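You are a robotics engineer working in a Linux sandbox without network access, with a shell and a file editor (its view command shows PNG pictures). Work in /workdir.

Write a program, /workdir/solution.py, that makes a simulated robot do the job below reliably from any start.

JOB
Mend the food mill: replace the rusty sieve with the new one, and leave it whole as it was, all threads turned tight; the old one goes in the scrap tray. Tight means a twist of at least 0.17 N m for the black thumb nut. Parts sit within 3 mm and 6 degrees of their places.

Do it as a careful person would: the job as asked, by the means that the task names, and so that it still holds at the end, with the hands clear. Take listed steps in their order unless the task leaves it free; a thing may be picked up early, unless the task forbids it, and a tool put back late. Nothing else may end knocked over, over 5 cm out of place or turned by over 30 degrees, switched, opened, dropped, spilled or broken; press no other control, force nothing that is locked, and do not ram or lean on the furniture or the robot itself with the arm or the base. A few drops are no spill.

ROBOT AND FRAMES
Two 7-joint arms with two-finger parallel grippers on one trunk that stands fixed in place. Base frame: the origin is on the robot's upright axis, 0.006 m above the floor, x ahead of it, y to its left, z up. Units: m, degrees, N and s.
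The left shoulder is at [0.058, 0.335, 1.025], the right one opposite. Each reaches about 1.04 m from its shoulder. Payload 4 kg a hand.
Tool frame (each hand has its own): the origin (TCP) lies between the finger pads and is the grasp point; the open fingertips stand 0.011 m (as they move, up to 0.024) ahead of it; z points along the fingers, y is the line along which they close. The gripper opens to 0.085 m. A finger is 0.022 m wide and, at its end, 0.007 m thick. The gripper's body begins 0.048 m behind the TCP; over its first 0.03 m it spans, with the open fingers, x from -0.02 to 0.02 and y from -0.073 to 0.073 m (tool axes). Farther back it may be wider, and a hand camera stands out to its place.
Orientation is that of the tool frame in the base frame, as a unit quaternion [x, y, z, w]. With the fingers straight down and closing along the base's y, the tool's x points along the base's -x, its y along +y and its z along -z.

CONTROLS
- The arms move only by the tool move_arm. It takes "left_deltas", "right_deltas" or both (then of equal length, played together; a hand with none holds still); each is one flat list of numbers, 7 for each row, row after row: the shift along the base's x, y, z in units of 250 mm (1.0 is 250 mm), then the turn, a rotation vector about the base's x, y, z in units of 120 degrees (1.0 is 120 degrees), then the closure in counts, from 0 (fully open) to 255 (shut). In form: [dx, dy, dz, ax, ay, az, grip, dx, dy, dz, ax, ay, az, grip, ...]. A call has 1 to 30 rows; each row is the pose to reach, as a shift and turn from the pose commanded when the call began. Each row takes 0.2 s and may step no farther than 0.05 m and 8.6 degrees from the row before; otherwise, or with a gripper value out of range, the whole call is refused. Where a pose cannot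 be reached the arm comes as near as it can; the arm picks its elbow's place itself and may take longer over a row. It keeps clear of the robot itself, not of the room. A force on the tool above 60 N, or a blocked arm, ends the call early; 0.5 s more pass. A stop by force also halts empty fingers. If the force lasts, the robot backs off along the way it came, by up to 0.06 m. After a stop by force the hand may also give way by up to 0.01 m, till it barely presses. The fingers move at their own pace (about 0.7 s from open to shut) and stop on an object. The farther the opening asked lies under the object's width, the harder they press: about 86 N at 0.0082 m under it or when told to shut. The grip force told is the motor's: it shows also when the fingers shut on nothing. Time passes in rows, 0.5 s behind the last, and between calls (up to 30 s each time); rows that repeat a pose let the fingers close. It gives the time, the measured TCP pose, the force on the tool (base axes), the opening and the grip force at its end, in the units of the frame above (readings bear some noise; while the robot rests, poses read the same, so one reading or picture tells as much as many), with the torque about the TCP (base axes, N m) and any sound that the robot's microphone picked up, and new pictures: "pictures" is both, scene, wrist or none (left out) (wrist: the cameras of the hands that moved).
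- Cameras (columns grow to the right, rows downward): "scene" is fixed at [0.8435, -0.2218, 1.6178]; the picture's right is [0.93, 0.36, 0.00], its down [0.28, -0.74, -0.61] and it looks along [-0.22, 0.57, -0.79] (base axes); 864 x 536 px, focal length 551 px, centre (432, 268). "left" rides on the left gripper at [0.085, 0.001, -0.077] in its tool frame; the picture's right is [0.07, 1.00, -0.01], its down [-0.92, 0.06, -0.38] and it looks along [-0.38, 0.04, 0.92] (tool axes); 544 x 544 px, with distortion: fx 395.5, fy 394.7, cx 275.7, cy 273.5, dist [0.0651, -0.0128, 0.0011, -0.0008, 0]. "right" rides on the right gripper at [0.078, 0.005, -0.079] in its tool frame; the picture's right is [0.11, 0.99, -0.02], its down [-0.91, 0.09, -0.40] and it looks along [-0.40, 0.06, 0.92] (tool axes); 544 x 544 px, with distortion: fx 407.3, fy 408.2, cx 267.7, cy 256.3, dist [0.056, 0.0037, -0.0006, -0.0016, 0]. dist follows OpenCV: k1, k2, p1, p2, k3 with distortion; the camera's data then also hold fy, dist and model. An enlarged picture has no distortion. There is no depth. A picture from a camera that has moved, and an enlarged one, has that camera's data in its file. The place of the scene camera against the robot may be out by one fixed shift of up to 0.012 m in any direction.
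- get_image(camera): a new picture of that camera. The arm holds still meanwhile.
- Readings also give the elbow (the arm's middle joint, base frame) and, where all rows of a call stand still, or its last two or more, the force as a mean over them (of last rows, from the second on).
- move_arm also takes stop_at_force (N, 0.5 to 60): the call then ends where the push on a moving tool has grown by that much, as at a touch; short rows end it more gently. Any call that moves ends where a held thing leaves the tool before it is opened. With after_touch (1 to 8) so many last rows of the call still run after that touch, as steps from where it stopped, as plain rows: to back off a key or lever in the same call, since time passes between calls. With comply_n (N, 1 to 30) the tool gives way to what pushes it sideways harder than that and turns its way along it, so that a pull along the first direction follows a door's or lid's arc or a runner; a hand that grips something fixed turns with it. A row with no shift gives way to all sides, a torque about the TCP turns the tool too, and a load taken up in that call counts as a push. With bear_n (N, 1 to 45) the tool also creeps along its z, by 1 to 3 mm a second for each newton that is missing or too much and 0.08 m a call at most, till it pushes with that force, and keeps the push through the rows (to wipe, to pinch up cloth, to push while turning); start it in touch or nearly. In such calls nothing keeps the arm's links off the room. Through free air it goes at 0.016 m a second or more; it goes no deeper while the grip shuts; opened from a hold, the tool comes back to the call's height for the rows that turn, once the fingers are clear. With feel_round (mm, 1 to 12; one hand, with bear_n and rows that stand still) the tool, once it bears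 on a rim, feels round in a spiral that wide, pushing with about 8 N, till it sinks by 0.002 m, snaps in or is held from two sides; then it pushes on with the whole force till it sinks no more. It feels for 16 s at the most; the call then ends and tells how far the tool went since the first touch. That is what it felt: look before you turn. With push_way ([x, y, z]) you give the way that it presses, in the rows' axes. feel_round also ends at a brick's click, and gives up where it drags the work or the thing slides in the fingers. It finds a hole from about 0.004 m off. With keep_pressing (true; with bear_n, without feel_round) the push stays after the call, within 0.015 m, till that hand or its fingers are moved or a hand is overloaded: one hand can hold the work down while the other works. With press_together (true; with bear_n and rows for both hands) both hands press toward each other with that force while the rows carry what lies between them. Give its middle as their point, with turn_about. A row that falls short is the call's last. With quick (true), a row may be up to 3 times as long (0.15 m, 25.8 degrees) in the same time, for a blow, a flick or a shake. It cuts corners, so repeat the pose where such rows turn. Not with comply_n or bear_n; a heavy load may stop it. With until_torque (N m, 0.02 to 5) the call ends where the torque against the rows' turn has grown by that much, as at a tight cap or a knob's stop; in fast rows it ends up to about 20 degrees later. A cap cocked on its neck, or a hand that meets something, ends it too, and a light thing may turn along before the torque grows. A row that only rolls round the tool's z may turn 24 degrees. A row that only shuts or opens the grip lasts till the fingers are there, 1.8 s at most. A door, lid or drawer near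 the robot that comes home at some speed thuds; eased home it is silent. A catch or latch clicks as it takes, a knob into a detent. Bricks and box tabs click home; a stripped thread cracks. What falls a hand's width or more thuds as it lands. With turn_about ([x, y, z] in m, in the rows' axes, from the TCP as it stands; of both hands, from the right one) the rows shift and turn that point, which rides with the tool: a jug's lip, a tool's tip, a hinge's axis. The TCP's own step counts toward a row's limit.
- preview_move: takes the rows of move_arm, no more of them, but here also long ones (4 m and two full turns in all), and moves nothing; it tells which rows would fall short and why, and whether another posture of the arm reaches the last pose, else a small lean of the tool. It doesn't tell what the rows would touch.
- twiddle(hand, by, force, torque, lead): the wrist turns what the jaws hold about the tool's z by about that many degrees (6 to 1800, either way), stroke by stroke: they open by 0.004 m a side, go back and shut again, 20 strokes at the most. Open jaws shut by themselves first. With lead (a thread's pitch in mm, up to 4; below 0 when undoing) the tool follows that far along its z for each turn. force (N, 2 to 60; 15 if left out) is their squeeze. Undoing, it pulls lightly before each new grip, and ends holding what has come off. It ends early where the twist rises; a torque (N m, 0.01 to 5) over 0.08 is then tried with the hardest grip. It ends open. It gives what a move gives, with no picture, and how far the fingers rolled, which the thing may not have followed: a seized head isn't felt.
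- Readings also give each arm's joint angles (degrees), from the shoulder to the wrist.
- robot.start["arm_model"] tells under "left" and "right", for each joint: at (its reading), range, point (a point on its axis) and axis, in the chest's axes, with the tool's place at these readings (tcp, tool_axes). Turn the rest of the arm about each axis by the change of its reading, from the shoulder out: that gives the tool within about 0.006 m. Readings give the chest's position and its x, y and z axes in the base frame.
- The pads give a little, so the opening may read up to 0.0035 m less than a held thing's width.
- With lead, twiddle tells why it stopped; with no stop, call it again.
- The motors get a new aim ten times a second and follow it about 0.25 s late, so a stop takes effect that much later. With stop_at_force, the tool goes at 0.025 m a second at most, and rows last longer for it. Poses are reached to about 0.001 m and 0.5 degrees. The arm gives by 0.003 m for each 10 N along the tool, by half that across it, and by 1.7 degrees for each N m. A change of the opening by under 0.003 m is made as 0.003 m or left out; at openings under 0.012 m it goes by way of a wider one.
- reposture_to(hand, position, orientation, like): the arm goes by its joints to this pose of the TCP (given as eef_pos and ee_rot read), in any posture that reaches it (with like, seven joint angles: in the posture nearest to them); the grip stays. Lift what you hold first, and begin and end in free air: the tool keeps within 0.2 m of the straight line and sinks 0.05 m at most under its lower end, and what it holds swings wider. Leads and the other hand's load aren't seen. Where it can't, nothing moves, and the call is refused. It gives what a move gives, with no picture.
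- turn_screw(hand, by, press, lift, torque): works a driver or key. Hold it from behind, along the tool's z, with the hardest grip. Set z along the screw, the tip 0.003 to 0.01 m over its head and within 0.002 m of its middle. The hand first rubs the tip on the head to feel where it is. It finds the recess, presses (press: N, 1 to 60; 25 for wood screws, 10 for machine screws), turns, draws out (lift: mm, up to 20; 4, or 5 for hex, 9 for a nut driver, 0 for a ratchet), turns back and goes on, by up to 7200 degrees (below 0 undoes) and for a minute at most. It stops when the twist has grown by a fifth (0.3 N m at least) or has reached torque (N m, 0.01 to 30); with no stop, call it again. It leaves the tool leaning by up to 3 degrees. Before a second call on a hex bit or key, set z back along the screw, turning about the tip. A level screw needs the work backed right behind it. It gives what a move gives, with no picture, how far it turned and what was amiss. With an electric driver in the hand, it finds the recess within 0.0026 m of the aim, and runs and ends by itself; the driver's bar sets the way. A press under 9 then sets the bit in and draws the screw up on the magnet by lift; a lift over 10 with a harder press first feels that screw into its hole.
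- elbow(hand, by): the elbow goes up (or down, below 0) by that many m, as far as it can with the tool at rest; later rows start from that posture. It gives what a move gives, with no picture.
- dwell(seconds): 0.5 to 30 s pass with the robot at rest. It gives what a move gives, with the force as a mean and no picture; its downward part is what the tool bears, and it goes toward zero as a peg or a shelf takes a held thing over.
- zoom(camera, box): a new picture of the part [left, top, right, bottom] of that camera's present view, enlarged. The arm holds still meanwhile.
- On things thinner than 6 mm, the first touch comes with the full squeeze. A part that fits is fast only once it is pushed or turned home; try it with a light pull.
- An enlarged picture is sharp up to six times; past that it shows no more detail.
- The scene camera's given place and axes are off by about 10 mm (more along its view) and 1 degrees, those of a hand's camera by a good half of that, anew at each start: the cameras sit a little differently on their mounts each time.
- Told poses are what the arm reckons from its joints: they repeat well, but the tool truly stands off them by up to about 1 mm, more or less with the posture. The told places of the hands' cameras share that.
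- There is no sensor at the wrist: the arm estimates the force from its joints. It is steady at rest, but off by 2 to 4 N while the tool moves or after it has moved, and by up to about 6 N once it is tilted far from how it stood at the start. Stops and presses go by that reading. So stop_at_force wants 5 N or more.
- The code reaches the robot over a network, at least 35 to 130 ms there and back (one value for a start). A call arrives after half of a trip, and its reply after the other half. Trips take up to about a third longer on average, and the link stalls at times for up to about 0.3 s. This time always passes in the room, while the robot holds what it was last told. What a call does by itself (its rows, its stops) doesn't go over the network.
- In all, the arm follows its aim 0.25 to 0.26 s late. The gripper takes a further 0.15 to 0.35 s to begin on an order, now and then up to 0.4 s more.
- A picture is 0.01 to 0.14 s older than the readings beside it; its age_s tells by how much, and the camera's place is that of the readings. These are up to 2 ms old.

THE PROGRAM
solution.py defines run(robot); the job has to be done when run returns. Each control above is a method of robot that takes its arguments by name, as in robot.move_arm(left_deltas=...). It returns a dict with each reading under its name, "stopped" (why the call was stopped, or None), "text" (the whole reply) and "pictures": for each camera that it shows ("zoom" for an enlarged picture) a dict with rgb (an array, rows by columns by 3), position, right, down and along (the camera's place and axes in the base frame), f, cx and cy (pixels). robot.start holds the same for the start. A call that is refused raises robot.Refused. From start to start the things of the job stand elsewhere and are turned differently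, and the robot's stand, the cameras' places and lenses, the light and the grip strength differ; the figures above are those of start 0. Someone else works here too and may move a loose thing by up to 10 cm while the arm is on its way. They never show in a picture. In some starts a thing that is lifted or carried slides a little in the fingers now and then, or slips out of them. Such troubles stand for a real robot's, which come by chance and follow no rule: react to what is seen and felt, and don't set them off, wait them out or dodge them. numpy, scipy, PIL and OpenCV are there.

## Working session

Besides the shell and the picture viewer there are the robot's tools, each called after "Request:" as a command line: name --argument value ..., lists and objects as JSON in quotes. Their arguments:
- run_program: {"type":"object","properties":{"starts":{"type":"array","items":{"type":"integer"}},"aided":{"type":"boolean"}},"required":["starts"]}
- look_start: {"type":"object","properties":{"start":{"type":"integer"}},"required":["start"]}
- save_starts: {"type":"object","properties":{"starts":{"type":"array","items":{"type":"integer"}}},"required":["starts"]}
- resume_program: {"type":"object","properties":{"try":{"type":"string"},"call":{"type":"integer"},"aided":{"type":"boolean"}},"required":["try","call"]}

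Start 0 reads:
clock: 0.0
left_eef_pos: [0.368, 0.559, 1.0008]
left_ee_rot: [-0.001, 1.0, -0.001, 0.0]
left_ft_force: [0.0, -0.1, 0.1]
left_torque: [0.02, 0.0, 0.0]
left_width: 0.0851
left_grip_force: 0.1
left_joint angles: [-20.0, 13.2, 20.9, 100.8, -5.1, 67.0, -137.7]
left_elbow: [0.1502, 0.369, 1.434]
right_eef_pos: [0.3698, 0.0697, 1.0502]
right_ee_rot: [0.0, 1.0, 0.0, 0.0]
right_ft_force: [0.1, -0.1, 0.0]
right_torque: [0.02, 0.01, 0.0]
right_width: 0.0851
right_grip_force: 0.1
right_joint angles: [53.4, 27.4, 2.2, 69.7, -1.0, 83.0, 128.8]
right_elbow: [0.1798, -0.178, 1.398]
chest position: [-0.0, 0.0001, 1.0248]
chest axes: [[1.0, 0.0002, 0.0], [-0.0002, 1.0, 0.0], [0.0, 0.0, 1.0]]
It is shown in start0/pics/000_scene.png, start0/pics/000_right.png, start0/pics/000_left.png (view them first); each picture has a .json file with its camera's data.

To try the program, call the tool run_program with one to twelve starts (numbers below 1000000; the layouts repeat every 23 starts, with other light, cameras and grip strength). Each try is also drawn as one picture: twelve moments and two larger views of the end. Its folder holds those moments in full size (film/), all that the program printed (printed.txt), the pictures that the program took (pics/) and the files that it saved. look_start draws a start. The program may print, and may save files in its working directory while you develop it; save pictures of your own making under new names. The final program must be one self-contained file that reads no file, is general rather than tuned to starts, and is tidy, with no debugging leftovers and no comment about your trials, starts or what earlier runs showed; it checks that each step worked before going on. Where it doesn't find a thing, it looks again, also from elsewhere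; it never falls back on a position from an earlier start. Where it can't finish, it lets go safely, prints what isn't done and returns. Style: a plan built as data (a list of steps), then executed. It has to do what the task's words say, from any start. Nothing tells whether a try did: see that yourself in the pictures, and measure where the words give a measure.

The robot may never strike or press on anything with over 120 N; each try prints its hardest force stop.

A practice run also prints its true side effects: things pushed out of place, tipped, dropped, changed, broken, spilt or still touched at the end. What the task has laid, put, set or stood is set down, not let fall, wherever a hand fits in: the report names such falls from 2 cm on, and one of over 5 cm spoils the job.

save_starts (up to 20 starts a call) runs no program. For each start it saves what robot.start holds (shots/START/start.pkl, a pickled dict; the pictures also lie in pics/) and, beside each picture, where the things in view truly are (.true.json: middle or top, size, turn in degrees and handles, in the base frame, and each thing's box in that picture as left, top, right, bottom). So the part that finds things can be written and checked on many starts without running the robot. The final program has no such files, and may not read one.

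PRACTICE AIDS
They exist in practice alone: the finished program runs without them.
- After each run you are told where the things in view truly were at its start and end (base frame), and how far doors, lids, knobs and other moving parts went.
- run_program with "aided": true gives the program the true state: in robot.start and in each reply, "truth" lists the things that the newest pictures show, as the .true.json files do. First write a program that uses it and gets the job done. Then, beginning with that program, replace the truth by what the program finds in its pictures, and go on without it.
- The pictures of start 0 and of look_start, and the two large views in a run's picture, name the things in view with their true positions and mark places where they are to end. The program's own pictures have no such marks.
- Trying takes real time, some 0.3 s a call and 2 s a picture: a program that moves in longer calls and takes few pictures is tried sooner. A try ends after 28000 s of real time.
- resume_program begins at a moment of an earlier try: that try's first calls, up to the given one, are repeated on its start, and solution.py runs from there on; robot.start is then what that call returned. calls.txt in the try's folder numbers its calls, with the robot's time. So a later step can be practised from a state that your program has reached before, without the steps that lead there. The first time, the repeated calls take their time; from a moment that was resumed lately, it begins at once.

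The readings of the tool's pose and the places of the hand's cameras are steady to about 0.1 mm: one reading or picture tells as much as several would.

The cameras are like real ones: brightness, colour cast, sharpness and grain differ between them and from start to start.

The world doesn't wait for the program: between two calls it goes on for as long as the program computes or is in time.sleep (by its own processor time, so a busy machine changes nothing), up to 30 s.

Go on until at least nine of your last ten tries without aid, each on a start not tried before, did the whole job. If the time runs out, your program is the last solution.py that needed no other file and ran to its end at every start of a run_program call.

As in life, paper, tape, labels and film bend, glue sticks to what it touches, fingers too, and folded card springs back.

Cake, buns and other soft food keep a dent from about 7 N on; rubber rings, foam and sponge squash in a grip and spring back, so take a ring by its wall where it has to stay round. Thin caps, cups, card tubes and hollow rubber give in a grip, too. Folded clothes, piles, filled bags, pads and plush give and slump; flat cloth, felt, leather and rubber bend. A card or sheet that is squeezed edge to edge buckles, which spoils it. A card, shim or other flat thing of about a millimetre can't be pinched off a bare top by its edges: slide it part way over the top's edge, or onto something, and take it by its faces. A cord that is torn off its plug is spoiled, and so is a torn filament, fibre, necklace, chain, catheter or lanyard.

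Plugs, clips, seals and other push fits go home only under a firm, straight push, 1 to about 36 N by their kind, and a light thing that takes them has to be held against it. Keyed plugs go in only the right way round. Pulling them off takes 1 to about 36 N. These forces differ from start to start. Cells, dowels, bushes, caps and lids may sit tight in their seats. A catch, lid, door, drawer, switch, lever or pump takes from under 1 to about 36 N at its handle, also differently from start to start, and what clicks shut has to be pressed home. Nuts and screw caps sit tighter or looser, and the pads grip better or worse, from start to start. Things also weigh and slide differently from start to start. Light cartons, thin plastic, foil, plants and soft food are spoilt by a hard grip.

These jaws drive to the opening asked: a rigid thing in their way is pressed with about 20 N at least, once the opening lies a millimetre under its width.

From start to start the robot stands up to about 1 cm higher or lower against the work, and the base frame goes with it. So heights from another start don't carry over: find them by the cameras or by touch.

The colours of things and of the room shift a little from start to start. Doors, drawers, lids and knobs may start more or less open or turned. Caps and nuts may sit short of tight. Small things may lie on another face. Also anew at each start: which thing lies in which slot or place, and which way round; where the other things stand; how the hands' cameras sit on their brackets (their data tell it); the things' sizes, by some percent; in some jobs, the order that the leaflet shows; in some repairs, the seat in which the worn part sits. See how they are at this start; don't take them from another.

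```bash
cd /workdir; ls -laR . | head -50; cat start0/pics/*.json; nproc; python3 -V
```

```text
.:
total 16
drwxr-xr-x  4 agent agent 4096 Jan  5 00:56 .
drwxr-xr-x 22 root  root  4096 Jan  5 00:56 ..
drwxr-xr-x  2 agent agent 4096 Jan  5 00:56 pics
drwxr-xr-x  3 agent agent 4096 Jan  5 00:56 start0

./pics:
total 8
drwxr-xr-x 2 agent agent 4096 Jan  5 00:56 .
drwxr-xr-x 4 agent agent 4096 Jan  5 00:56 ..

./start0:
total 12
drwxr-xr-x 3 agent agent 4096 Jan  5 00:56 .
drwxr-xr-x 4 agent agent 4096 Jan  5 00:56 ..
drwxr-xr-x 2 agent agent 4096 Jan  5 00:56 pics

./start0/pics:
total 1356
drwxr-xr-x 2 agent agent   4096 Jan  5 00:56 .
drwxr-xr-x 3 agent agent   4096 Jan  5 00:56 ..
-rw-r--r-- 1 agent agent    277 Jan  1  1970 000_left.json
-rw-r--r-- 1 agent agent 315426 Jan  1  1970 000_left.png
-rw-r--r-- 1 agent agent    275 Jan  1  1970 000_right.json
-rw-r--r-- 1 agent agent 341366 Jan  1  1970 000_right.png
-rw-r--r-- 1 agent agent    197 Jan  1  1970 000_scene.json
-rw-r--r-- 1 agent agent 702337 Jan  1  1970 000_scene.png
{"position": [0.2826, 0.5597, 1.0773], "right": [-0.0686, 0.9976, 0.0113], "down": [0.9223, 0.0591, 0.3821], "along": [0.3804, 0.0366, -0.9241], "f": 395.5, "cx": 275.7, "cy": 273.5, "fy": 394.7, "dist": [0.0651, -0.0128, 0.0011, -0.0008, 0], "model": "radial", "age_s": 0.034}{"position": [0.2924, 0.0747, 1.1297], "right": [-0.1106, 0.9937, 0.017], "down": [0.9115, 0.0946, 0.4004], "along": [0.3963, 0.0598, -0.9161], "f": 407.3, "cx": 267.7, "cy": 256.3, "fy": 408.2, "dist": [0.056, 0.0037, -0.0006, -0.0016, 0], "model": "radial", "age_s": 0.037}{"position": [0.8435, -0.2218, 1.6178], "right": [0.9344, 0.3562, 0.0], "down": [0.2828, -0.7418, -0.608], "along": [-0.2166, 0.5682, -0.7939], "f": 551.3, "cx": 432.0, "cy": 268.0, "age_s": 0.019}2
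Python 3.13.15
```

View /workdir/start0/pics/000_scene.png

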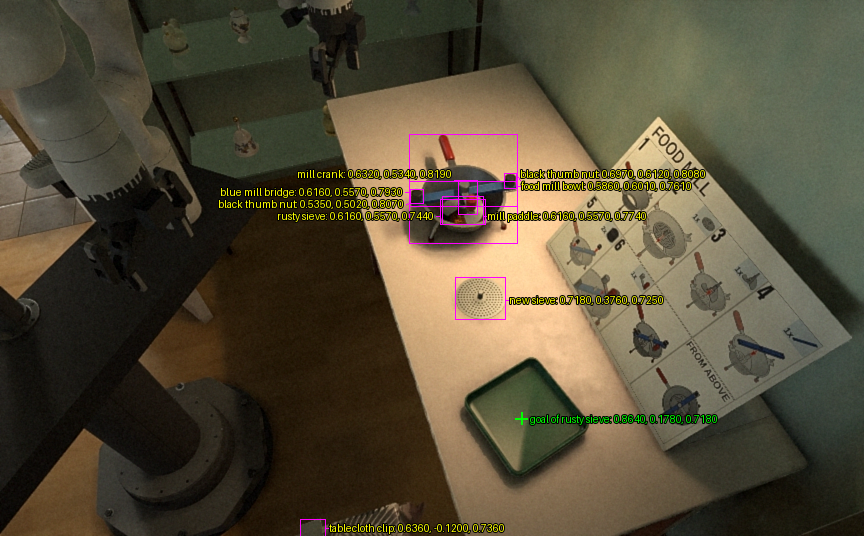

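View /workdir/start0/pics/000_right.png

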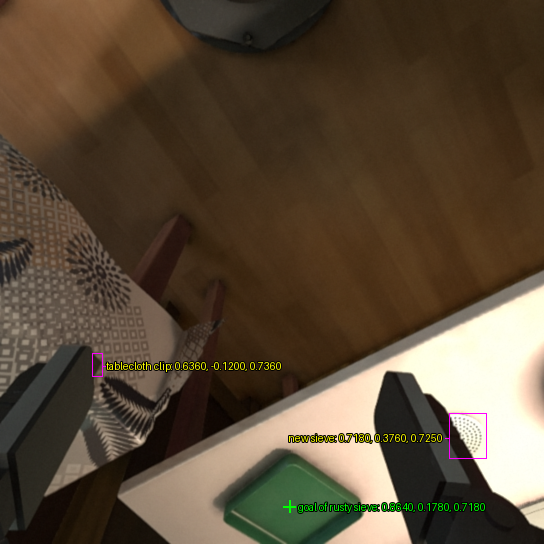

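View /workdir/start0/pics/000_left.png

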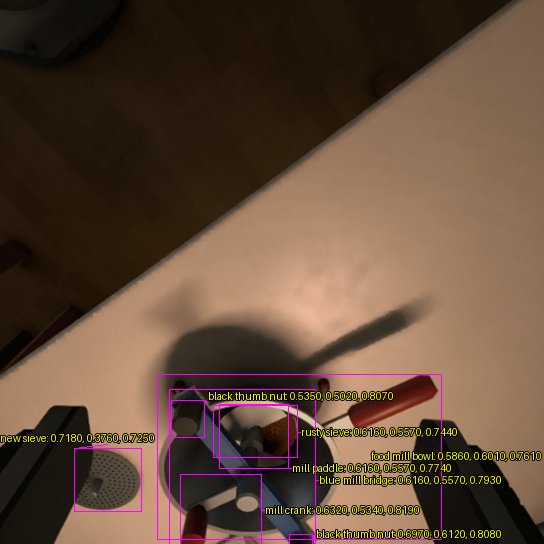

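Request:
save_starts --starts '[0,1,2,3,4,5,6,7,8,9,10,11]'

```text
shots/0: start.pkl, pics/000_scene.true.json, pics/000_right.true.json, pics/000_left.true.json
shots/1: start.pkl, pics/000_scene.true.json, pics/000_right.true.json, pics/000_left.true.json
shots/2: start.pkl, pics/000_scene.true.json, pics/000_right.true.json, pics/000_left.true.json
shots/3: start.pkl, pics/000_scene.true.json, pics/000_right.true.json, pics/000_left.true.json
shots/4: start.pkl, pics/000_scene.true.json, pics/000_right.true.json, pics/000_left.true.json
shots/5: start.pkl, pics/000_scene.true.json, pics/000_right.true.json, pics/000_left.true.json
shots/6: start.pkl, pics/000_scene.true.json, pics/000_right.true.json, pics/000_left.true.json
shots/7: start.pkl, pics/000_scene.true.json, pics/000_right.true.json, pics/000_left.true.json
shots/8: start.pkl, pics/000_scene.true.json, pics/000_right.true.json, pics/000_left.true.json
shots/9: start.pkl, pics/000_scene.true.json, pics/000_right.true.json, pics/000_left.true.json
shots/10: start.pkl, pics/000_scene.true.json, pics/000_right.true.json, pics/000_left.true.json
shots/11: start.pkl, pics/000_scene.true.json, pics/000_right.true.json, pics/000_left.true.json
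```

```bash
cd /workdir; ls -R shots | head -40; cat shots/0/pics/*scene.true.json
```

```text
shots:
0
1
10
11
2
3
4
5
6
7
8
9

shots/0:
pics
start.pkl

shots/0/pics:
000_left.json
000_left.png
000_left.true.json
000_right.json
000_right.png
000_right.true.json
000_scene.json
000_scene.png
000_scene.true.json

shots/1:
pics
start.pkl

shots/1/pics:
000_left.json
000_left.png
000_left.true.json
000_right.json
000_right.png
000_right.true.json
{"time_s": 0.0, "things": [{"name": "food mill bowl", "centre": [0.586, 0.601, 0.761], "size": [0.28, 0.221, 0.093], "yaw": -56.0, "tilt": 0, "foot_top_z": [0.714, 0.807], "box": [409, 134, 517, 243]}, {"name": "new sieve", "centre": [0.718, 0.376, 0.725], "size": [0.097, 0.097, 0.022], "yaw": 21.0, "tilt": 0, "foot_top_z": [0.714, 0.737], "box": [455, 277, 505, 319]}, {"name": "mill paddle", "centre": [0.616, 0.557, 0.774], "size": [0.087, 0.087, 0.077], "yaw": -56.0, "tilt": 0, "foot_top_z": [0.735, 0.813], "box": [442, 196, 483, 224]}, {"name": "blue mill bridge", "centre": [0.616, 0.557, 0.793], "size": [0.02, 0.221, 0.009], "yaw": -56.0, "tilt": 0, "foot_top_z": [0.789, 0.798], "box": [409, 181, 517, 206]}, {"name": "black thumb nut", "centre": [0.535, 0.502, 0.807], "size": [0.024, 0.024, 0.019], "yaw": -56.0, "tilt": 0, "foot_top_z": [0.798, 0.816], "box": [410, 189, 423, 203]}, {"name": "black thumb nut", "centre": [0.697, 0.612, 0.808], "size": [0.024, 0.024, 0.019], "yaw": 162.0, "tilt": 0, "foot_top_z": [0.798, 0.817], "box": [504, 173, 516, 188]}, {"name": "mill crank", "centre": [0.632, 0.534, 0.819], "size": [0.078, 0.022, 0.039], "yaw": -56.0, "tilt": 0, "foot_top_z": [0.799, 0.839], "box": [458, 180, 477, 214]}, {"name": "rusty sieve", "centre": [0.616, 0.557, 0.744], "size": [0.097, 0.097, 0.022], "yaw": -56.0, "tilt":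 0, "foot_top_z": [0.733, 0.755], "box": [440, 199, 485, 224]}, {"name": "scrap", "top": [0.864, 0.178, 0.718], "size": [0.147, 0.147], "yaw": -36.0}, {"name": "tablecloth clip", "centre": [0.636, -0.12, 0.736], "size": [0.03, 0.042, 0.04], "yaw": 39.0, "tilt": 0, "foot_top_z": [0.716, 0.756], "box": [300, 519, 325, 536]}]}
```

Request:
save_starts --starts '[12,13,14,15,16,17,18,19,20,21,22]'

```text
shots/12: start.pkl, pics/000_scene.true.json, pics/000_right.true.json, pics/000_left.true.json
shots/13: start.pkl, pics/000_scene.true.json, pics/000_right.true.json, pics/000_left.true.json
shots/14: start.pkl, pics/000_scene.true.json, pics/000_right.true.json, pics/000_left.true.json
shots/15: start.pkl, pics/000_scene.true.json, pics/000_right.true.json, pics/000_left.true.json
shots/16: start.pkl, pics/000_scene.true.json, pics/000_right.true.json, pics/000_left.true.json
shots/17: start.pkl, pics/000_scene.true.json, pics/000_right.true.json, pics/000_left.true.json
shots/18: start.pkl, pics/000_scene.true.json, pics/000_right.true.json, pics/000_left.true.json
shots/19: start.pkl, pics/000_scene.true.json, pics/000_right.true.json, pics/000_left.true.json
shots/20: start.pkl, pics/000_scene.true.json, pics/000_right.true.json, pics/000_left.true.json
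shots/21: start.pkl, pics/000_scene.true.json, pics/000_right.true.json, pics/000_left.true.json
shots/22: start.pkl, pics/000_scene.true.json, pics/000_right.true.json, pics/000_left.true.json
```

```bash
cd /workdir; cat > show.py <<'E'
import json,sys,pickle
for s in range(23):
    d=pickle.load(open(f'shots/{s}/start.pkl','rb'))
    print('==',s,d['left_eef_pos'],d['right_eef_pos'],d['pictures']['scene']['position'])
    seen={}
    for c in ['scene','left','right']:
        for t in json.load(open(f'shots/{s}/pics/000_{c}.true.json'))['things']:
            seen.setdefault((t['name'],tuple(t.get('centre',t.get('top')))),[t,[]])[1].append(c[0])
    for k,(t,c) in seen.items():
        print('  ',k[0],k[1],t['size'],t['yaw'],t.get('foot_top_z'),''.join(c))
E
python3 show.py; python3 -c "
import pickle
d=pickle.load(open('shots/0/start.pkl','rb'))
for k,v in d.items():
    if k!='pictures': print(k,v)
print({k:v for k,v in d['pictures']['left'].items() if k!='rgb'})
"
```

```text
== 0 [0.368, 0.559, 1.0008] [0.3698, 0.0697, 1.0502] [ 0.8435 -0.2218  1.6178]
   food mill bowl (0.586, 0.601, 0.761) [0.28, 0.221, 0.093] -56.0 [0.714, 0.807] slr
   new sieve (0.718, 0.376, 0.725) [0.097, 0.097, 0.022] 21.0 [0.714, 0.737] slr
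   mill paddle (0.616, 0.557, 0.774) [0.087, 0.087, 0.077] -56.0 [0.735, 0.813] slr
   blue mill bridge (0.616, 0.557, 0.793) [0.02, 0.221, 0.009] -56.0 [0.789, 0.798] slr
   black thumb nut (0.535, 0.502, 0.807) [0.024, 0.024, 0.019] -56.0 [0.798, 0.816] slr
   black thumb nut (0.697, 0.612, 0.808) [0.024, 0.024, 0.019] 162.0 [0.798, 0.817] slr
   mill crank (0.632, 0.534, 0.819) [0.078, 0.022, 0.039] -56.0 [0.799, 0.839] slr
   rusty sieve (0.616, 0.557, 0.744) [0.097, 0.097, 0.022] -56.0 [0.733, 0.755] slr
   scrap (0.864, 0.178, 0.718) [0.147, 0.147] -36.0 None slr
   tablecloth clip (0.636, -0.12, 0.736) [0.03, 0.042, 0.04] 39.0 [0.716, 0.756] slr
== 1 [0.4443, 0.4793, 1.0417] [0.3706, 0.0596, 1.045] [ 0.9818 -0.4485  1.7616]
   food mill bowl (0.547, 0.594, 0.761) [0.289, 0.228, 0.096] -48.0 [0.713, 0.809] slr
   new sieve (0.675, 0.381, 0.725) [0.1, 0.1, 0.023] -42.0 [0.713, 0.736] slr
   mill paddle (0.583, 0.553, 0.775) [0.09, 0.09, 0.079] -48.0 [0.735, 0.815] slr
   blue mill bridge (0.583, 0.553, 0.795) [0.021, 0.228, 0.01] -48.0 [0.79, 0.8] slr
   black thumb nut (0.508, 0.486, 0.811) [0.025, 0.025, 0.019] -171.0 [0.801, 0.82] slr
   black thumb nut (0.658, 0.62, 0.81) [0.025, 0.025, 0.019] -76.0 [0.801, 0.82] slr
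   mill crank (0.603, 0.532, 0.821) [0.08, 0.023, 0.04] -48.0 [0.801, 0.842] slr
   rusty sieve (0.583, 0.553, 0.744) [0.1, 0.1, 0.023] -48.0 [0.733, 0.756] slr
   scrap (0.834, 0.31, 0.717) [0.134, 0.134] -55.0 None slr
   tablecloth clip (0.68, -0.032, 0.735) [0.03, 0.042, 0.04] 50.0 [0.715, 0.755] slr
== 2 [0.4205, 0.4854, 1.0801] [0.4987, -0.3354, 0.9832] [ 0.736  -0.4267  1.6409]
   food mill bowl (0.671, 0.415, 0.761) [0.293, 0.232, 0.097] -92.0 [0.713, 0.81] slr
   new sieve (0.865, 0.238, 0.724) [0.101, 0.101, 0.023] 147.0 [0.713, 0.736] slr
   mill paddle (0.669, 0.359, 0.776) [0.092, 0.092, 0.081] -92.0 [0.735, 0.816] slr
   blue mill bridge (0.669, 0.359, 0.796) [0.021, 0.232, 0.01] -92.0 [0.791, 0.8] slr
   black thumb nut (0.567, 0.363, 0.811) [0.025, 0.025, 0.019] -46.0 [0.801, 0.821] slr
   black thumb nut (0.771, 0.355, 0.81) [0.025, 0.025, 0.019] 37.0 [0.801, 0.82] slr
   mill crank (0.668, 0.33, 0.823) [0.081, 0.023, 0.041] -92.0 [0.802, 0.843] slr
   rusty sieve (0.669, 0.359, 0.744) [0.101, 0.101, 0.023] -92.0 [0.732, 0.756] slr
   scrap (0.9, 0.091, 0.716) [0.147, 0.147] -75.0 None slr
   tablecloth clip (0.64, -0.218, 0.735) [0.03, 0.042, 0.04] 32.0 [0.715, 0.755] slr
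   magazine (0.777, -0.504, 0.788) [0.21, 0.28, 0.01] 26.0 [0.783, 0.793] slr
   magazine (0.778, -0.491, 0.778) [0.21, 0.28, 0.01] 45.0 [0.773, 0.783] slr
   magazine (0.781, -0.511, 0.798) [0.21, 0.28, 0.01] 29.0 [0.793, 0.803] slr
   magazine (0.779, -0.491, 0.768) [0.21, 0.28, 0.01] 20.0 [0.763, 0.773] slr
   magazine (0.79, -0.505, 0.758) [0.21, 0.28, 0.01] 24.0 [0.753, 0.763] slr
== 3 [0.3732, 0.5701, 1.0851] [0.3714, 0.0588, 1.0788] [ 0.8677 -0.4356  1.8401]
   food mill bowl (0.519, 0.642, 0.775) [0.281, 0.222, 0.093] -51.0 [0.729, 0.822] slr
   new sieve (0.715, 0.417, 0.74) [0.097, 0.097, 0.022] -41.0 [0.729, 0.751] slr
   mill paddle (0.553, 0.6, 0.789) [0.088, 0.088, 0.077] -51.0 [0.75, 0.828] slr
   blue mill bridge (0.553, 0.6, 0.808) [0.021, 0.222, 0.009] -51.0 [0.803, 0.813] slr
   black thumb nut (0.476, 0.539, 0.822) [0.024, 0.024, 0.019] -51.0 [0.813, 0.831] slr
   black thumb nut (0.629, 0.661, 0.823) [0.024, 0.024, 0.019] -112.0 [0.814, 0.832] slr
   mill crank (0.57, 0.578, 0.834) [0.078, 0.022, 0.039] -51.0 [0.814, 0.854] slr
   rusty sieve (0.553, 0.6, 0.759) [0.097, 0.097, 0.022] -51.0 [0.747, 0.77] slr
   scrap (0.818, 0.312, 0.733) [0.144, 0.144] -51.0 None slr
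   tablecloth clip (0.665, -0.03, 0.751) [0.03, 0.042, 0.04] 50.0 [0.731, 0.771] slr
== 4 [0.4747, 0.5703, 1.0883] [0.4983, -0.3359, 0.9831] [ 0.8047 -0.713   1.8525]
   food mill bowl (0.64, 0.483, 0.765) [0.29, 0.229, 0.096] -38.0 [0.717, 0.813] slr
   new sieve (0.834, 0.307, 0.728) [0.1, 0.1, 0.023] 34.0 [0.717, 0.74] slr
   mill paddle (0.684, 0.449, 0.779) [0.091, 0.091, 0.08] -38.0 [0.739, 0.819] slr
   blue mill bridge (0.684, 0.449, 0.798) [0.021, 0.229, 0.01] -38.0 [0.794, 0.803] slr
   black thumb nut (0.621, 0.37, 0.814) [0.025, 0.025, 0.019] 24.0 [0.804, 0.824] slr
   black thumb nut (0.746, 0.528, 0.813) [0.025, 0.025, 0.019] 83.0 [0.804, 0.823] slr
   mill crank (0.707, 0.431, 0.825) [0.08, 0.023, 0.04] -38.0 [0.805, 0.846] slr
   rusty sieve (0.684, 0.449, 0.747) [0.1, 0.1, 0.023] -38.0 [0.736, 0.759] slr
   scrap (0.93, 0.048, 0.721) [0.14, 0.14] -68.0 None slr
   tablecloth clip (0.668, -0.227, 0.739) [0.03, 0.042, 0.04] 32.0 [0.719, 0.759] slr
   magazine (0.804, -0.501, 0.782) [0.21, 0.28, 0.01] 45.0 [0.777, 0.787] slr
   magazine (0.803, -0.514, 0.792) [0.21, 0.28, 0.01] 26.0 [0.787, 0.797] slr
   magazine (0.807, -0.521, 0.802) [0.21, 0.28, 0.01] 29.0 [0.797, 0.807] slr
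   magazine (0.805, -0.501, 0.772) [0.21, 0.28, 0.01] 19.0 [0.767, 0.777] slr
   magazine (0.816, -0.515, 0.762) [0.21, 0.28, 0.01] 23.0 [0.757, 0.767] slr
== 5 [0.4105, 0.6277, 1.0215] [0.3749, 0.0299, 1.0182] [ 0.621  -0.4297  1.9671]
   food mill bowl (0.564, 0.65, 0.768) [0.281, 0.222, 0.093] -60.0 [0.721, 0.814] slr
   new sieve (0.854, 0.436, 0.732) [0.097, 0.097, 0.022] -70.0 [0.721, 0.743] slr
   mill paddle (0.591, 0.603, 0.781) [0.088, 0.088, 0.077] -60.0 [0.742, 0.82] slr
   blue mill bridge (0.591, 0.603, 0.8) [0.021, 0.222, 0.009] -60.0 [0.796, 0.805] slr
   black thumb nut (0.506, 0.555, 0.815) [0.024, 0.024, 0.019] 169.0 [0.806, 0.824] slr
   black thumb nut (0.676, 0.652, 0.815) [0.024, 0.024, 0.019] -113.0 [0.806, 0.824] slr
   mill crank (0.605, 0.579, 0.826) [0.078, 0.022, 0.039] -60.0 [0.806, 0.846] slr
   rusty sieve (0.591, 0.603, 0.751) [0.097, 0.097, 0.022] -60.0 [0.74, 0.762] slr
   scrap (0.905, 0.285, 0.725) [0.135, 0.135] -40.0 None slr
   tablecloth clip (0.703, -0.053, 0.743) [0.03, 0.042, 0.04] 42.0 [0.723, 0.763] slr
== 6 [0.4288, 0.5298, 1.0656] [0.4988, -0.335, 0.9834] [ 0.9064 -0.3979  1.6216]
   food mill bowl (0.589, 0.639, 0.759) [0.292, 0.231, 0.097] -63.0 [0.71, 0.807] slr
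   new sieve (0.785, 0.361, 0.722) [0.101, 0.101, 0.023] -153.0 [0.71, 0.733] slr
   mill paddle (0.614, 0.589, 0.773) [0.091, 0.091, 0.08] -63.0 [0.732, 0.813] slr
   blue mill bridge (0.614, 0.59, 0.793) [0.021, 0.231, 0.01] -63.0 [0.788, 0.797] slr
   black thumb nut (0.523, 0.544, 0.808) [0.025, 0.025, 0.019] 130.0 [0.798, 0.817] slr
   black thumb nut (0.705, 0.635, 0.808) [0.025, 0.025, 0.019] 178.0 [0.798, 0.817] slr
   mill crank (0.627, 0.563, 0.819) [0.081, 0.023, 0.041] -63.0 [0.799, 0.84] slr
   rusty sieve (0.614, 0.59, 0.741) [0.101, 0.101, 0.023] -63.0 [0.729, 0.753] slr
   scrap (0.89, 0.175, 0.714) [0.143, 0.143] -57.0 None slr
   tablecloth clip (0.687, -0.137, 0.732) [0.03, 0.042, 0.04] 40.0 [0.712, 0.752] slr
   magazine (0.864, -0.4, 0.785) [0.21, 0.28, 0.01] 34.0 [0.78, 0.79] slr
   magazine (0.869, -0.407, 0.795) [0.21, 0.28, 0.01] 38.0 [0.79, 0.8] slr
   magazine (0.863, -0.387, 0.775) [0.21, 0.28, 0.01] 53.0 [0.77, 0.78] slr
   magazine (0.864, -0.387, 0.765) [0.21, 0.28, 0.01] 28.0 [0.76, 0.77] slr
   magazine (0.877, -0.399, 0.755) [0.21, 0.28, 0.01] 32.0 [0.75, 0.76] slr
== 7 [0.4799, 0.579, 1.0044] [0.3732, 0.0479, 1.0793] [ 0.7222 -0.1495  1.6845]
   food mill bowl (0.522, 0.619, 0.764) [0.284, 0.224, 0.094] 8.0 [0.717, 0.811] slr
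   new sieve (0.76, 0.403, 0.728) [0.098, 0.098, 0.023] 60.0 [0.717, 0.739] slr
   mill paddle (0.576, 0.626, 0.778) [0.089, 0.089, 0.078] 8.0 [0.738, 0.817] slr
   blue mill bridge (0.576, 0.626, 0.797) [0.021, 0.224, 0.009] 8.0 [0.792, 0.802] slr
   black thumb nut (0.589, 0.528, 0.811) [0.025, 0.025, 0.019] 111.0 [0.802, 0.821] slr
   black thumb nut (0.563, 0.725, 0.811) [0.025, 0.025, 0.019] 8.0 [0.802, 0.82] slr
   mill crank (0.604, 0.63, 0.823) [0.079, 0.023, 0.04] 8.0 [0.803, 0.843] slr
   rusty sieve (0.576, 0.626, 0.747) [0.098, 0.098, 0.023] 8.0 [0.736, 0.758] slr
   scrap (0.821, 0.219, 0.72) [0.145, 0.145] -44.0 None slr
   tablecloth clip (0.633, -0.122, 0.739) [0.03, 0.042, 0.04] 42.0 [0.719, 0.759] slr
== 8 [0.4196, 0.466, 1.0933] [0.4989, -0.3355, 0.9836] [ 0.5369 -0.432   1.6921]
   food mill bowl (0.602, 0.541, 0.77) [0.3, 0.237, 0.1] -37.0 [0.72, 0.819] slr
   new sieve (0.793, 0.368, 0.732) [0.104, 0.104, 0.024] 150.0 [0.72, 0.744] slr
   mill paddle (0.648, 0.507, 0.784) [0.094, 0.094, 0.082] -37.0 [0.743, 0.826] slr
   blue mill bridge (0.648, 0.507, 0.805) [0.022, 0.237, 0.01] -37.0 [0.8, 0.81] slr
   black thumb nut (0.584, 0.424, 0.821) [0.026, 0.026, 0.02] -86.0 [0.811, 0.831] slr
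   black thumb nut (0.711, 0.59, 0.82) [0.026, 0.026, 0.02] 61.0 [0.81, 0.83] slr
   mill crank (0.672, 0.488, 0.832) [0.083, 0.024, 0.042] -37.0 [0.811, 0.853] slr
   rusty sieve (0.648, 0.507, 0.752) [0.104, 0.104, 0.024] -37.0 [0.74, 0.764] slr
   scrap (0.952, 0.095, 0.724) [0.147, 0.147] -56.0 None slr
   tablecloth clip (0.695, -0.182, 0.742) [0.03, 0.042, 0.04] 35.0 [0.722, 0.762] slr
   magazine (0.845, -0.461, 0.795) [0.21, 0.28, 0.01] 29.0 [0.79, 0.8] slr
   magazine (0.845, -0.448, 0.785) [0.21, 0.28, 0.01] 48.0 [0.78, 0.79] slr
   magazine (0.849, -0.469, 0.805) [0.21, 0.28, 0.01] 32.0 [0.8, 0.81] slr
   magazine (0.846, -0.449, 0.775) [0.21, 0.28, 0.01] 22.0 [0.77, 0.78] slr
   magazine (0.858, -0.462, 0.765) [0.21, 0.28, 0.01] 26.0 [0.76, 0.77] slr
== 9 [0.3337, 0.5044, 1.0542] [0.3697, 0.0707, 1.0796] [ 0.6434 -0.2934  1.6869]
   food mill bowl (0.617, 0.602, 0.777) [0.283, 0.223, 0.094] -33.0 [0.73, 0.824] slr
   new sieve (0.719, 0.34, 0.741) [0.098, 0.098, 0.023] -36.0 [0.73, 0.752] slr
   mill paddle (0.662, 0.572, 0.79) [0.088, 0.088, 0.078] -33.0 [0.751, 0.829] slr
   blue mill bridge (0.662, 0.572, 0.809) [0.021, 0.223, 0.009] -33.0 [0.805, 0.814] slr
   black thumb nut (0.608, 0.49, 0.824) [0.024, 0.024, 0.019] 127.0 [0.815, 0.833] slr
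   black thumb nut (0.717, 0.654, 0.825) [0.024, 0.024, 0.019] 54.0 [0.815, 0.834] slr
   mill crank (0.686, 0.556, 0.835) [0.078, 0.023, 0.039] -33.0 [0.816, 0.855] slr
   rusty sieve (0.662, 0.572, 0.76) [0.098, 0.098, 0.023] -33.0 [0.748, 0.771] slr
   scrap (0.897, 0.104, 0.734) [0.133, 0.133] -57.0 None slr
== 10 [0.4554, 0.4834, 1.0948] [0.3758, 0.0202, 1.0403] [-0.1561  0.7116  1.4308]
   food mill bowl (0.499, 0.603, 0.762) [0.295, 0.233, 0.098] -45.0 [0.713, 0.811] slr
   new sieve (0.724, 0.539, 0.725) [0.102, 0.102, 0.024] -146.0 [0.713, 0.737] slr
   mill paddle (0.538, 0.563, 0.776) [0.092, 0.092, 0.081] -45.0 [0.736, 0.817] slr
   blue mill bridge (0.538, 0.563, 0.797) [0.022, 0.233, 0.01] -45.0 [0.792, 0.801] slr
   black thumb nut (0.465, 0.49, 0.812) [0.025, 0.025, 0.02] -97.0 [0.802, 0.822] slr
   black thumb nut (0.612, 0.635, 0.813) [0.025, 0.025, 0.02] -162.0 [0.803, 0.823] slr
   mill crank (0.559, 0.542, 0.824) [0.082, 0.024, 0.041] -45.0 [0.803, 0.845] slr
   rusty sieve (0.538, 0.563, 0.745) [0.102, 0.102, 0.024] -45.0 [0.733, 0.756] slr
   scrap (0.814, 0.401, 0.717) [0.141, 0.141] -29.0 None slr
   tablecloth clip (0.675, 0.021, 0.735) [0.03, 0.042, 0.04] 52.0 [0.715, 0.755] slr
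== 11 [0.3717, 0.5377, 1.0491] [0.3762, 0.006, 1.0596] [ 0.6113 -0.4626  1.9262]
   food mill bowl (0.597, 0.624, 0.763) [0.292, 0.231, 0.097] -28.0 [0.715, 0.812] slr
   new sieve (0.698, 0.347, 0.726) [0.101, 0.101, 0.023] 14.0 [0.715, 0.738] slr
   mill paddle (0.647, 0.598, 0.777) [0.091, 0.091, 0.08] -28.0 [0.737, 0.818] slr
   blue mill bridge (0.646, 0.598, 0.797) [0.021, 0.231, 0.01] -28.0 [0.792, 0.802] slr
   black thumb nut (0.598, 0.508, 0.813) [0.025, 0.025, 0.019] -45.0 [0.803, 0.822] slr
   black thumb nut (0.695, 0.688, 0.812) [0.025, 0.025, 0.019] -28.0 [0.802, 0.822] slr
   mill crank (0.672, 0.584, 0.824) [0.081, 0.023, 0.041] -28.0 [0.804, 0.845] slr
   rusty sieve (0.646, 0.598, 0.746) [0.101, 0.101, 0.023] -28.0 [0.734, 0.757] slr
   scrap (0.845, 0.232, 0.719) [0.15, 0.15] -48.0 None slr
   tablecloth clip (0.645, -0.08, 0.737) [0.03, 0.042, 0.04] 43.0 [0.717, 0.757] slr
== 12 [0.4363, 0.5414, 1.0975] [0.3717, 0.0602, 1.005] [-0.1965  0.655   1.375 ]
   food mill bowl (0.476, 0.602, 0.768) [0.287, 0.227, 0.095] -19.0 [0.72, 0.816] slr
   new sieve (0.699, 0.405, 0.732) [0.099, 0.099, 0.023] 124.0 [0.72, 0.743] slr
   mill paddle (0.528, 0.584, 0.782) [0.09, 0.09, 0.079] -19.0 [0.742, 0.822] slr
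   blue mill bridge (0.528, 0.584, 0.802) [0.021, 0.227, 0.01] -19.0 [0.797, 0.806] slr
   black thumb nut (0.496, 0.489, 0.817) [0.025, 0.025, 0.019] -176.0 [0.808, 0.827] slr
   black thumb nut (0.56, 0.679, 0.816) [0.025, 0.025, 0.019] -19.0 [0.806, 0.825] slr
   mill crank (0.555, 0.574, 0.828) [0.08, 0.023, 0.04] -19.0 [0.808, 0.848] slr
   rusty sieve (0.528, 0.584, 0.751) [0.099, 0.099, 0.023] -19.0 [0.74, 0.762] slr
   scrap (0.817, 0.327, 0.725) [0.137, 0.137] -25.0 None slr
   tablecloth clip (0.664, -0.019, 0.742) [0.03, 0.042, 0.04] 49.0 [0.722, 0.762] slr
== 13 [0.3565, 0.52, 1.0502] [0.3763, 0.0035, 1.0765] [ 1.0576 -0.5734  1.6854]
   food mill bowl (0.494, 0.579, 0.772) [0.286, 0.226, 0.095] -29.0 [0.725, 0.82] slr
   new sieve (0.822, 0.449, 0.736) [0.099, 0.099, 0.023] 137.0 [0.725, 0.748] slr
   mill paddle (0.542, 0.553, 0.786) [0.089, 0.089, 0.079] -29.0 [0.746, 0.825] slr
   blue mill bridge (0.542, 0.553, 0.805) [0.021, 0.226, 0.009] -29.0 [0.801, 0.81] slr
   black thumb nut (0.494, 0.465, 0.821) [0.025, 0.025, 0.019] -132.0 [0.812, 0.831] slr
   black thumb nut (0.589, 0.64, 0.821) [0.025, 0.025, 0.019] 148.0 [0.812, 0.831] slr
   mill crank (0.567, 0.539, 0.832) [0.079, 0.023, 0.04] -29.0 [0.812, 0.852] slr
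   rusty sieve (0.542, 0.553, 0.755) [0.099, 0.099, 0.023] -29.0 [0.744, 0.767] slr
   scrap (0.746, 0.274, 0.729) [0.15, 0.15] -126.0 None slr
   tablecloth clip (0.666, -0.098, 0.747) [0.03, 0.042, 0.04] 43.0 [0.727, 0.767] slr
== 14 [0.4446, 0.4923, 1.0519] [0.3756, 0.0271, 1.0524] [ 0.8319 -0.341   1.4469]
   food mill bowl (0.506, 0.605, 0.759) [0.291, 0.23, 0.097] -22.0 [0.711, 0.807] slr
   new sieve (0.66, 0.405, 0.722) [0.101, 0.101, 0.023] -39.0 [0.711, 0.734] slr
   mill paddle (0.558, 0.583, 0.773) [0.091, 0.091, 0.08] -22.0 [0.733, 0.813] slr
   blue mill bridge (0.557, 0.584, 0.793) [0.021, 0.23, 0.01] -22.0 [0.788, 0.798] slr
   black thumb nut (0.519, 0.49, 0.807) [0.025, 0.025, 0.019] -22.0 [0.798, 0.817] slr
   black thumb nut (0.596, 0.678, 0.809) [0.025, 0.025, 0.019] -88.0 [0.799, 0.819] slr
   mill crank (0.585, 0.573, 0.82) [0.081, 0.023, 0.041] -22.0 [0.799, 0.84] slr
   rusty sieve (0.557, 0.584, 0.742) [0.101, 0.101, 0.023] -22.0 [0.73, 0.753] slr
   scrap (0.816, 0.359, 0.714) [0.156, 0.156] -29.0 None slr
   tablecloth clip (0.675, -0.015, 0.733) [0.03, 0.042, 0.04] 51.0 [0.713, 0.753] slr
== 15 [0.3187, 0.4827, 1.1088] [0.3751, 0.0264, 1.0054] [ 0.7244 -0.7028  1.6548]
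   food mill bowl (0.553, 0.522, 0.764) [0.285, 0.225, 0.095] -69.0 [0.717, 0.811] slr
   new sieve (0.728, 0.333, 0.728) [0.098, 0.098, 0.023] -150.0 [0.717, 0.739] slr
   mill paddle (0.572, 0.471, 0.778) [0.089, 0.089, 0.078] -69.0 [0.738, 0.817] slr
   blue mill bridge (0.572, 0.471, 0.797) [0.021, 0.225, 0.009] -69.0 [0.792, 0.802] slr
   black thumb nut (0.479, 0.436, 0.811) [0.025, 0.025, 0.019] -69.0 [0.802, 0.821] slr
   black thumb nut (0.665, 0.507, 0.812) [0.025, 0.025, 0.019] -129.0 [0.803, 0.822] slr
   mill crank (0.582, 0.445, 0.823) [0.079, 0.023, 0.04] -69.0 [0.803, 0.844] slr
   rusty sieve (0.572, 0.471, 0.747) [0.098, 0.098, 0.023] -69.0 [0.736, 0.758] slr
   scrap (0.818, 0.204, 0.721) [0.146, 0.146] -48.0 None slr
   tablecloth clip (0.62, -0.126, 0.739) [0.03, 0.042, 0.04] 41.0 [0.719, 0.759] slr
== 16 [0.5157, 0.5474, 1.0424] [0.4986, -0.3353, 1.0418] [ 0.8721 -0.7331  1.8443]
   food mill bowl (0.636, 0.603, 0.778) [0.294, 0.233, 0.098] -67.0 [0.729, 0.827] slr
   new sieve (0.764, 0.371, 0.741) [0.102, 0.102, 0.023] 19.0 [0.729, 0.752] slr
   mill paddle (0.658, 0.552, 0.792) [0.092, 0.092, 0.081] -67.0 [0.751, 0.833] slr
   blue mill bridge (0.658, 0.552, 0.812) [0.021, 0.233, 0.01] -67.0 [0.807, 0.817] slr
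   black thumb nut (0.564, 0.511, 0.827) [0.025, 0.025, 0.02] -67.0 [0.817, 0.836] slr
   black thumb nut (0.752, 0.592, 0.829) [0.025, 0.025, 0.02] -74.0 [0.819, 0.838] slr
   mill crank (0.67, 0.525, 0.839) [0.082, 0.023, 0.041] -67.0 [0.818, 0.86] slr
   rusty sieve (0.658, 0.552, 0.76) [0.102, 0.102, 0.023] -67.0 [0.749, 0.772] slr
   scrap (0.948, 0.149, 0.733) [0.139, 0.139] -41.0 None slr
   tablecloth clip (0.71, -0.142, 0.751) [0.03, 0.042, 0.04] 38.0 [0.731, 0.771] slr
== 17 [0.3747, -0.0341, 1.0272] [0.3651, -0.5084, 1.0923] [0.5514 0.1756 1.5445]
   food mill bowl (0.702, -0.395, 0.766) [0.299, 0.237, 0.099] -126.0 [0.717, 0.816] slr
   new sieve (0.359, -0.778, 0.729) [0.103, 0.103, 0.024] -70.0 [0.717, 0.741] slr
   mill paddle (0.669, -0.442, 0.781) [0.093, 0.093, 0.082] -126.0 [0.739, 0.822] slr
   blue mill bridge (0.669, -0.442, 0.801) [0.022, 0.237, 0.01] -126.0 [0.796, 0.806] slr
   black thumb nut (0.584, -0.38, 0.817) [0.026, 0.026, 0.02] -126.0 [0.807, 0.827] slr
   black thumb nut (0.753, -0.503, 0.817) [0.026, 0.026, 0.02] -31.0 [0.807, 0.827] slr
   mill crank (0.651, -0.466, 0.829) [0.083, 0.024, 0.042] -126.0 [0.808, 0.85] slr
   rusty sieve (0.669, -0.442, 0.749) [0.103, 0.103, 0.024] -126.0 [0.737, 0.76] slr
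   scrap (0.459, -0.569, 0.721) [0.149, 0.149] -125.0 None slr
   scrap tray (0.459, -0.569, 0.728) [0.155, 0.155, 0.022] -125.0 [0.717, 0.738] slr
== 18 [0.3758, -0.0234, 1.0439] [0.4649, -0.5911, 1.0143] [0.4739 0.093  1.6355]
   food mill bowl (0.651, -0.322, 0.763) [0.279, 0.221, 0.093] -93.0 [0.717, 0.81] slr
   new sieve (0.516, -0.602, 0.728) [0.096, 0.096, 0.022] -98.0 [0.717, 0.739] slr
   mill paddle (0.648, -0.376, 0.777) [0.087, 0.087, 0.077] -93.0 [0.738, 0.815] slr
   blue mill bridge (0.648, -0.375, 0.796) [0.02, 0.221, 0.009] -93.0 [0.791, 0.8] slr
   black thumb nut (0.551, -0.37, 0.811) [0.024, 0.024, 0.019] 139.0 [0.802, 0.82] slr
   black thumb nut (0.745, -0.381, 0.81) [0.024, 0.024, 0.019] -93.0 [0.8, 0.819] slr
   mill crank (0.646, -0.403, 0.821) [0.077, 0.022, 0.039] -93.0 [0.802, 0.841] slr
   rusty sieve (0.648, -0.375, 0.747) [0.096, 0.096, 0.022] -93.0 [0.735, 0.758] slr
   scrap (0.432, -0.761, 0.721) [0.14, 0.14] -139.0 None slr
   scrap tray (0.432, -0.761, 0.728) [0.146, 0.146, 0.023] -139.0 [0.717, 0.74] slr
   leaflet (0.722, -0.788, 0.857) [0.445, 0.204, 0.281] -124.0 [0.717, 0.998] slr
== 19 [0.4691, 0.5946, 1.0703] [0.3706, 0.0652, 1.0706] [ 0.8973 -0.3098  1.5949]
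   food mill bowl (0.543, 0.658, 0.772) [0.287, 0.227, 0.095] -14.0 [0.724, 0.82] slr
   new sieve (0.687, 0.332, 0.736) [0.099, 0.099, 0.023] -134.0 [0.724, 0.747] slr
   mill paddle (0.596, 0.644, 0.786) [0.09, 0.09, 0.079] -14.0 [0.746, 0.826] slr
   blue mill bridge (0.596, 0.644, 0.805) [0.021, 0.227, 0.01] -14.0 [0.801, 0.81] slr
   black thumb nut (0.571, 0.547, 0.821) [0.025, 0.025, 0.019] 21.0 [0.811, 0.83] slr
   black thumb nut (0.621, 0.741, 0.82) [0.025, 0.025, 0.019] -158.0 [0.811, 0.83] slr
   mill crank (0.624, 0.637, 0.832) [0.08, 0.023, 0.04] -14.0 [0.812, 0.852] slr
   rusty sieve (0.596, 0.644, 0.755) [0.099, 0.099, 0.023] -14.0 [0.743, 0.766] slr
   scrap (0.841, 0.172, 0.728) [0.154, 0.154] -33.0 None slr
   tablecloth clip (0.624, -0.134, 0.746) [0.03, 0.042, 0.04] 41.0 [0.726, 0.766] slr
== 20 [0.4701, 0.5871, 1.0067] [0.3757, 0.0066, 1.0502] [ 0.8766 -0.3887  1.3647]
   food mill bowl (0.525, 0.587, 0.761) [0.288, 0.228, 0.096] -21.0 [0.714, 0.809] slr
   new sieve (0.719, 0.429, 0.725) [0.1, 0.1, 0.023] -149.0 [0.714, 0.737] slr
   mill paddle (0.577, 0.567, 0.775) [0.09, 0.09, 0.079] -21.0 [0.735, 0.815] slr
   blue mill bridge (0.576, 0.567, 0.795) [0.021, 0.228, 0.01] -21.0 [0.79, 0.8] slr
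   black thumb nut (0.54, 0.474, 0.809) [0.025, 0.025, 0.019] -21.0 [0.8, 0.819] slr
   black thumb nut (0.612, 0.661, 0.809) [0.025, 0.025, 0.019] -21.0 [0.8, 0.819] slr
   mill crank (0.603, 0.557, 0.821) [0.08, 0.023, 0.04] -21.0 [0.801, 0.842] slr
   rusty sieve (0.576, 0.567, 0.744) [0.1, 0.1, 0.023] -21.0 [0.733, 0.756] slr
   scrap (0.828, 0.269, 0.718) [0.141, 0.141] -48.0 None slr
   tablecloth clip (0.637, -0.082, 0.736) [0.03, 0.042, 0.04] 43.0 [0.716, 0.756] slr
== 21 [0.4766, 0.5821, 1.0605] [0.3755, 0.0029, 1.0333] [ 0.6833 -0.4755  1.5172]
   food mill bowl (0.605, 0.499, 0.766) [0.282, 0.223, 0.094] -87.0 [0.719, 0.813] slr
   new sieve (0.73, 0.215, 0.73) [0.098, 0.098, 0.023] -57.0 [0.719, 0.742] slr
   mill paddle (0.608, 0.445, 0.78) [0.088, 0.088, 0.078] -87.0 [0.741, 0.819] slr
   blue mill bridge (0.608, 0.446, 0.799) [0.021, 0.223, 0.009] -87.0 [0.794, 0.804] slr
   black thumb nut (0.509, 0.44, 0.813) [0.024, 0.024, 0.019] 48.0 [0.804, 0.823] slr
   black thumb nut (0.706, 0.451, 0.813) [0.024, 0.024, 0.019] -87.0 [0.804, 0.822] slr
   mill crank (0.609, 0.417, 0.825) [0.078, 0.023, 0.039] -87.0 [0.805, 0.845] slr
   rusty sieve (0.608, 0.446, 0.749) [0.098, 0.098, 0.023] -87.0 [0.738, 0.76] slr
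   scrap (0.848, 0.091, 0.723) [0.136, 0.136] -62.0 None slr
   tablecloth clip (0.593, -0.22, 0.741) [0.03, 0.042, 0.04] 32.0 [0.721, 0.761] slr
== 22 [0.491, 0.5698, 1.016] [0.3731, 0.0465, 1.0796] [ 0.7639 -0.3263  1.4426]
   food mill bowl (0.519, 0.638, 0.763) [0.3, 0.237, 0.1] -56.0 [0.713, 0.812] slr
   new sieve (0.608, 0.393, 0.725) [0.104, 0.104, 0.024] -70.0 [0.713, 0.737] slr
   mill paddle (0.551, 0.59, 0.777) [0.094, 0.094, 0.082] -56.0 [0.735, 0.818] slr
   blue mill bridge (0.551, 0.591, 0.797) [0.022, 0.237, 0.01] -56.0 [0.792, 0.802] slr
   black thumb nut (0.465, 0.532, 0.812) [0.026, 0.026, 0.02] -56.0 [0.802, 0.822] slr
   black thumb nut (0.638, 0.649, 0.814) [0.026, 0.026, 0.02] 46.0 [0.804, 0.824] slr
   mill crank (0.568, 0.566, 0.825) [0.083, 0.024, 0.042] -56.0 [0.804, 0.846] slr
   rusty sieve (0.551, 0.591, 0.745) [0.104, 0.104, 0.024] -56.0 [0.733, 0.757] slr
   scrap (0.807, 0.363, 0.717) [0.154, 0.154] -29.0 None slr
   tablecloth clip (0.645, -0.016, 0.735) [0.03, 0.042, 0.04] 51.0 [0.715, 0.755] slr
stopped None
text clock: 0.0
left_eef_pos: [0.368, 0.559, 1.0008]
left_ee_rot: [-0.001, 1.0, -0.001, 0.0]
left_ft_force: [0.0, -0.1, 0.1]
left_torque: [0.02, 0.0, 0.0]
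left_width: 0.0851
left_grip_force: 0.1
left_joint angles: [-20.0, 13.2, 20.9, 100.8, -5.1, 67.0, -137.7]
left_elbow: [0.1502, 0.369, 1.434]
right_eef_pos: [0.3698, 0.0697, 1.0502]
right_ee_rot: [0.0, 1.0, 0.0, 0.0]
right_ft_force: [0.1, -0.1, 0.0]
right_torque: [0.02, 0.01, 0.0]
right_width: 0.0851
right_grip_force: 0.1
right_joint angles: [53.4, 27.4, 2.2, 69.7, -1.0, 83.0, 128.8]
right_elbow: [0.1798, -0.178, 1.398]
chest position: [-0.0, 0.0001, 1.0248]
chest axes: [[1.0, 0.0002, 0.0], [-0.0002, 1.0, 0.0], [0.0, 0.0, 1.0]]
clock 0.0
left_eef_pos [0.368, 0.559, 1.0008]
left_ee_rot [-0.001, 1.0, -0.001, 0.0]
left_ft_force [0.0, -0.1, 0.1]
left_torque [0.02, 0.0, 0.0]
left_width 0.0851
left_grip_force 0.1
left_joint angles [-20.0, 13.2, 20.9, 100.8, -5.1, 67.0, -137.7]
left_elbow [0.1502, 0.369, 1.434]
right_eef_pos [0.3698, 0.0697, 1.0502]
right_ee_rot [0.0, 1.0, 0.0, 0.0]
right_ft_force [0.1, -0.1, 0.0]
right_torque [0.02, 0.01, 0.0]
right_width 0.0851
right_grip_force 0.1
right_joint angles [53.4, 27.4, 2.2, 69.7, -1.0, 83.0, 128.8]
right_elbow [0.1798, -0.178, 1.398]
chest position [-0.0, 0.0001, 1.0248]
chest axes [[1.0, 0.0002, 0.0], [-0.0002, 1.0, 0.0], [0.0, 0.0, 1.0]]
arm_model {'left': {'at': [-20.05, 13.18, 20.92, 100.78, -5.12, 67.01, -137.66], 'range': [[-175.0, 175.0], [-126.0, 126.0], [-175.0, 175.0], [2.0, 145.0], [-175.0, 175.0], [-117.0, 117.0], [-175.0, 175.0]], 'point': [[0.06, 0.33, -0.1284], [0.0582, 0.335, 0.0], [0.1011, 0.3575, 0.2048], [0.1503, 0.3691, 0.4091], [0.2959, 0.4937, 0.327], [0.3679, 0.5594, 0.2856], [0.368, 0.5591, 0.1181]], 'axis': [[0.0, 0.0, -1.0], [-0.3428, 0.9394, 0.0], [0.2143, 0.0782, 0.9736], [-0.6468, 0.7583, 0.0815], [0.6789, 0.6212, -0.3915], [-0.6753, 0.7376, -0.0007], [-0.0003, -0.0012, -1.0]], 'slides': [False, False, False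, False, False, False, False], 'tcp': [0.3679, 0.5589, -0.0239], 'tool_axes': [[-1.0, -0.0023, 0.0003], [-0.0023, 1.0, -0.0012], [-0.0003, -0.0012, -1.0]]}, 'right': {'at': [53.36, 27.36, 2.22, 69.67, -1.04, 82.97, 128.75], 'range': [[-175.0, 175.0], [-126.0, 126.0], [-175.0, 175.0], [2.0, 145.0], [-175.0, 175.0], [-117.0, 117.0], [-175.0, 175.0]], 'point': [[0.06, -0.33, -0.1284], [0.0643, -0.3332, 0.0], [0.1271, -0.2594, 0.1869], [0.1798, -0.1779, 0.3736], [0.3043, -0.0125, 0.348], [0.37, 0.0696, 0.3351], [0.3698, 0.0698, 0.1677]], 'axis': [[0.0, 0.0, 1.0], [-0.8024, 0.5968, 0.0], [-0.2742, -0.3687, -0.8882], [-0.7813, 0.6239, -0.0178], [-0.621, -0.7742, 0.122], [-0.78, 0.6257, 0.0002], [-0.0001, -0.0005, 1.0]], 'slides': [False, False, False, False, False, False, False], 'tcp': [0.3699, 0.0699, 0.0256], 'tool_axes': [[-1.0, -0.0003, -0.0001], [-0.0003, 1.0, 0.0005], [0.0001, 0.0005, -1.0]]}}
{'position': array([0.2826, 0.5597, 1.0773]), 'right': array([-0.0686,  0.9976,  0.0113]), 'down': array([0.9223, 0.0591, 0.3821]), 'along': array([ 0.3804,  0.0366, -0.9241]), 'f': 395.5, 'cx': 275.7, 'cy': 273.5, 'fy': 394.7, 'dist': array([ 0.0651, -0.0128,  0.0011, -0.0008,  0.    ]), 'model': 'radial', 'age_s': 0.034}
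```

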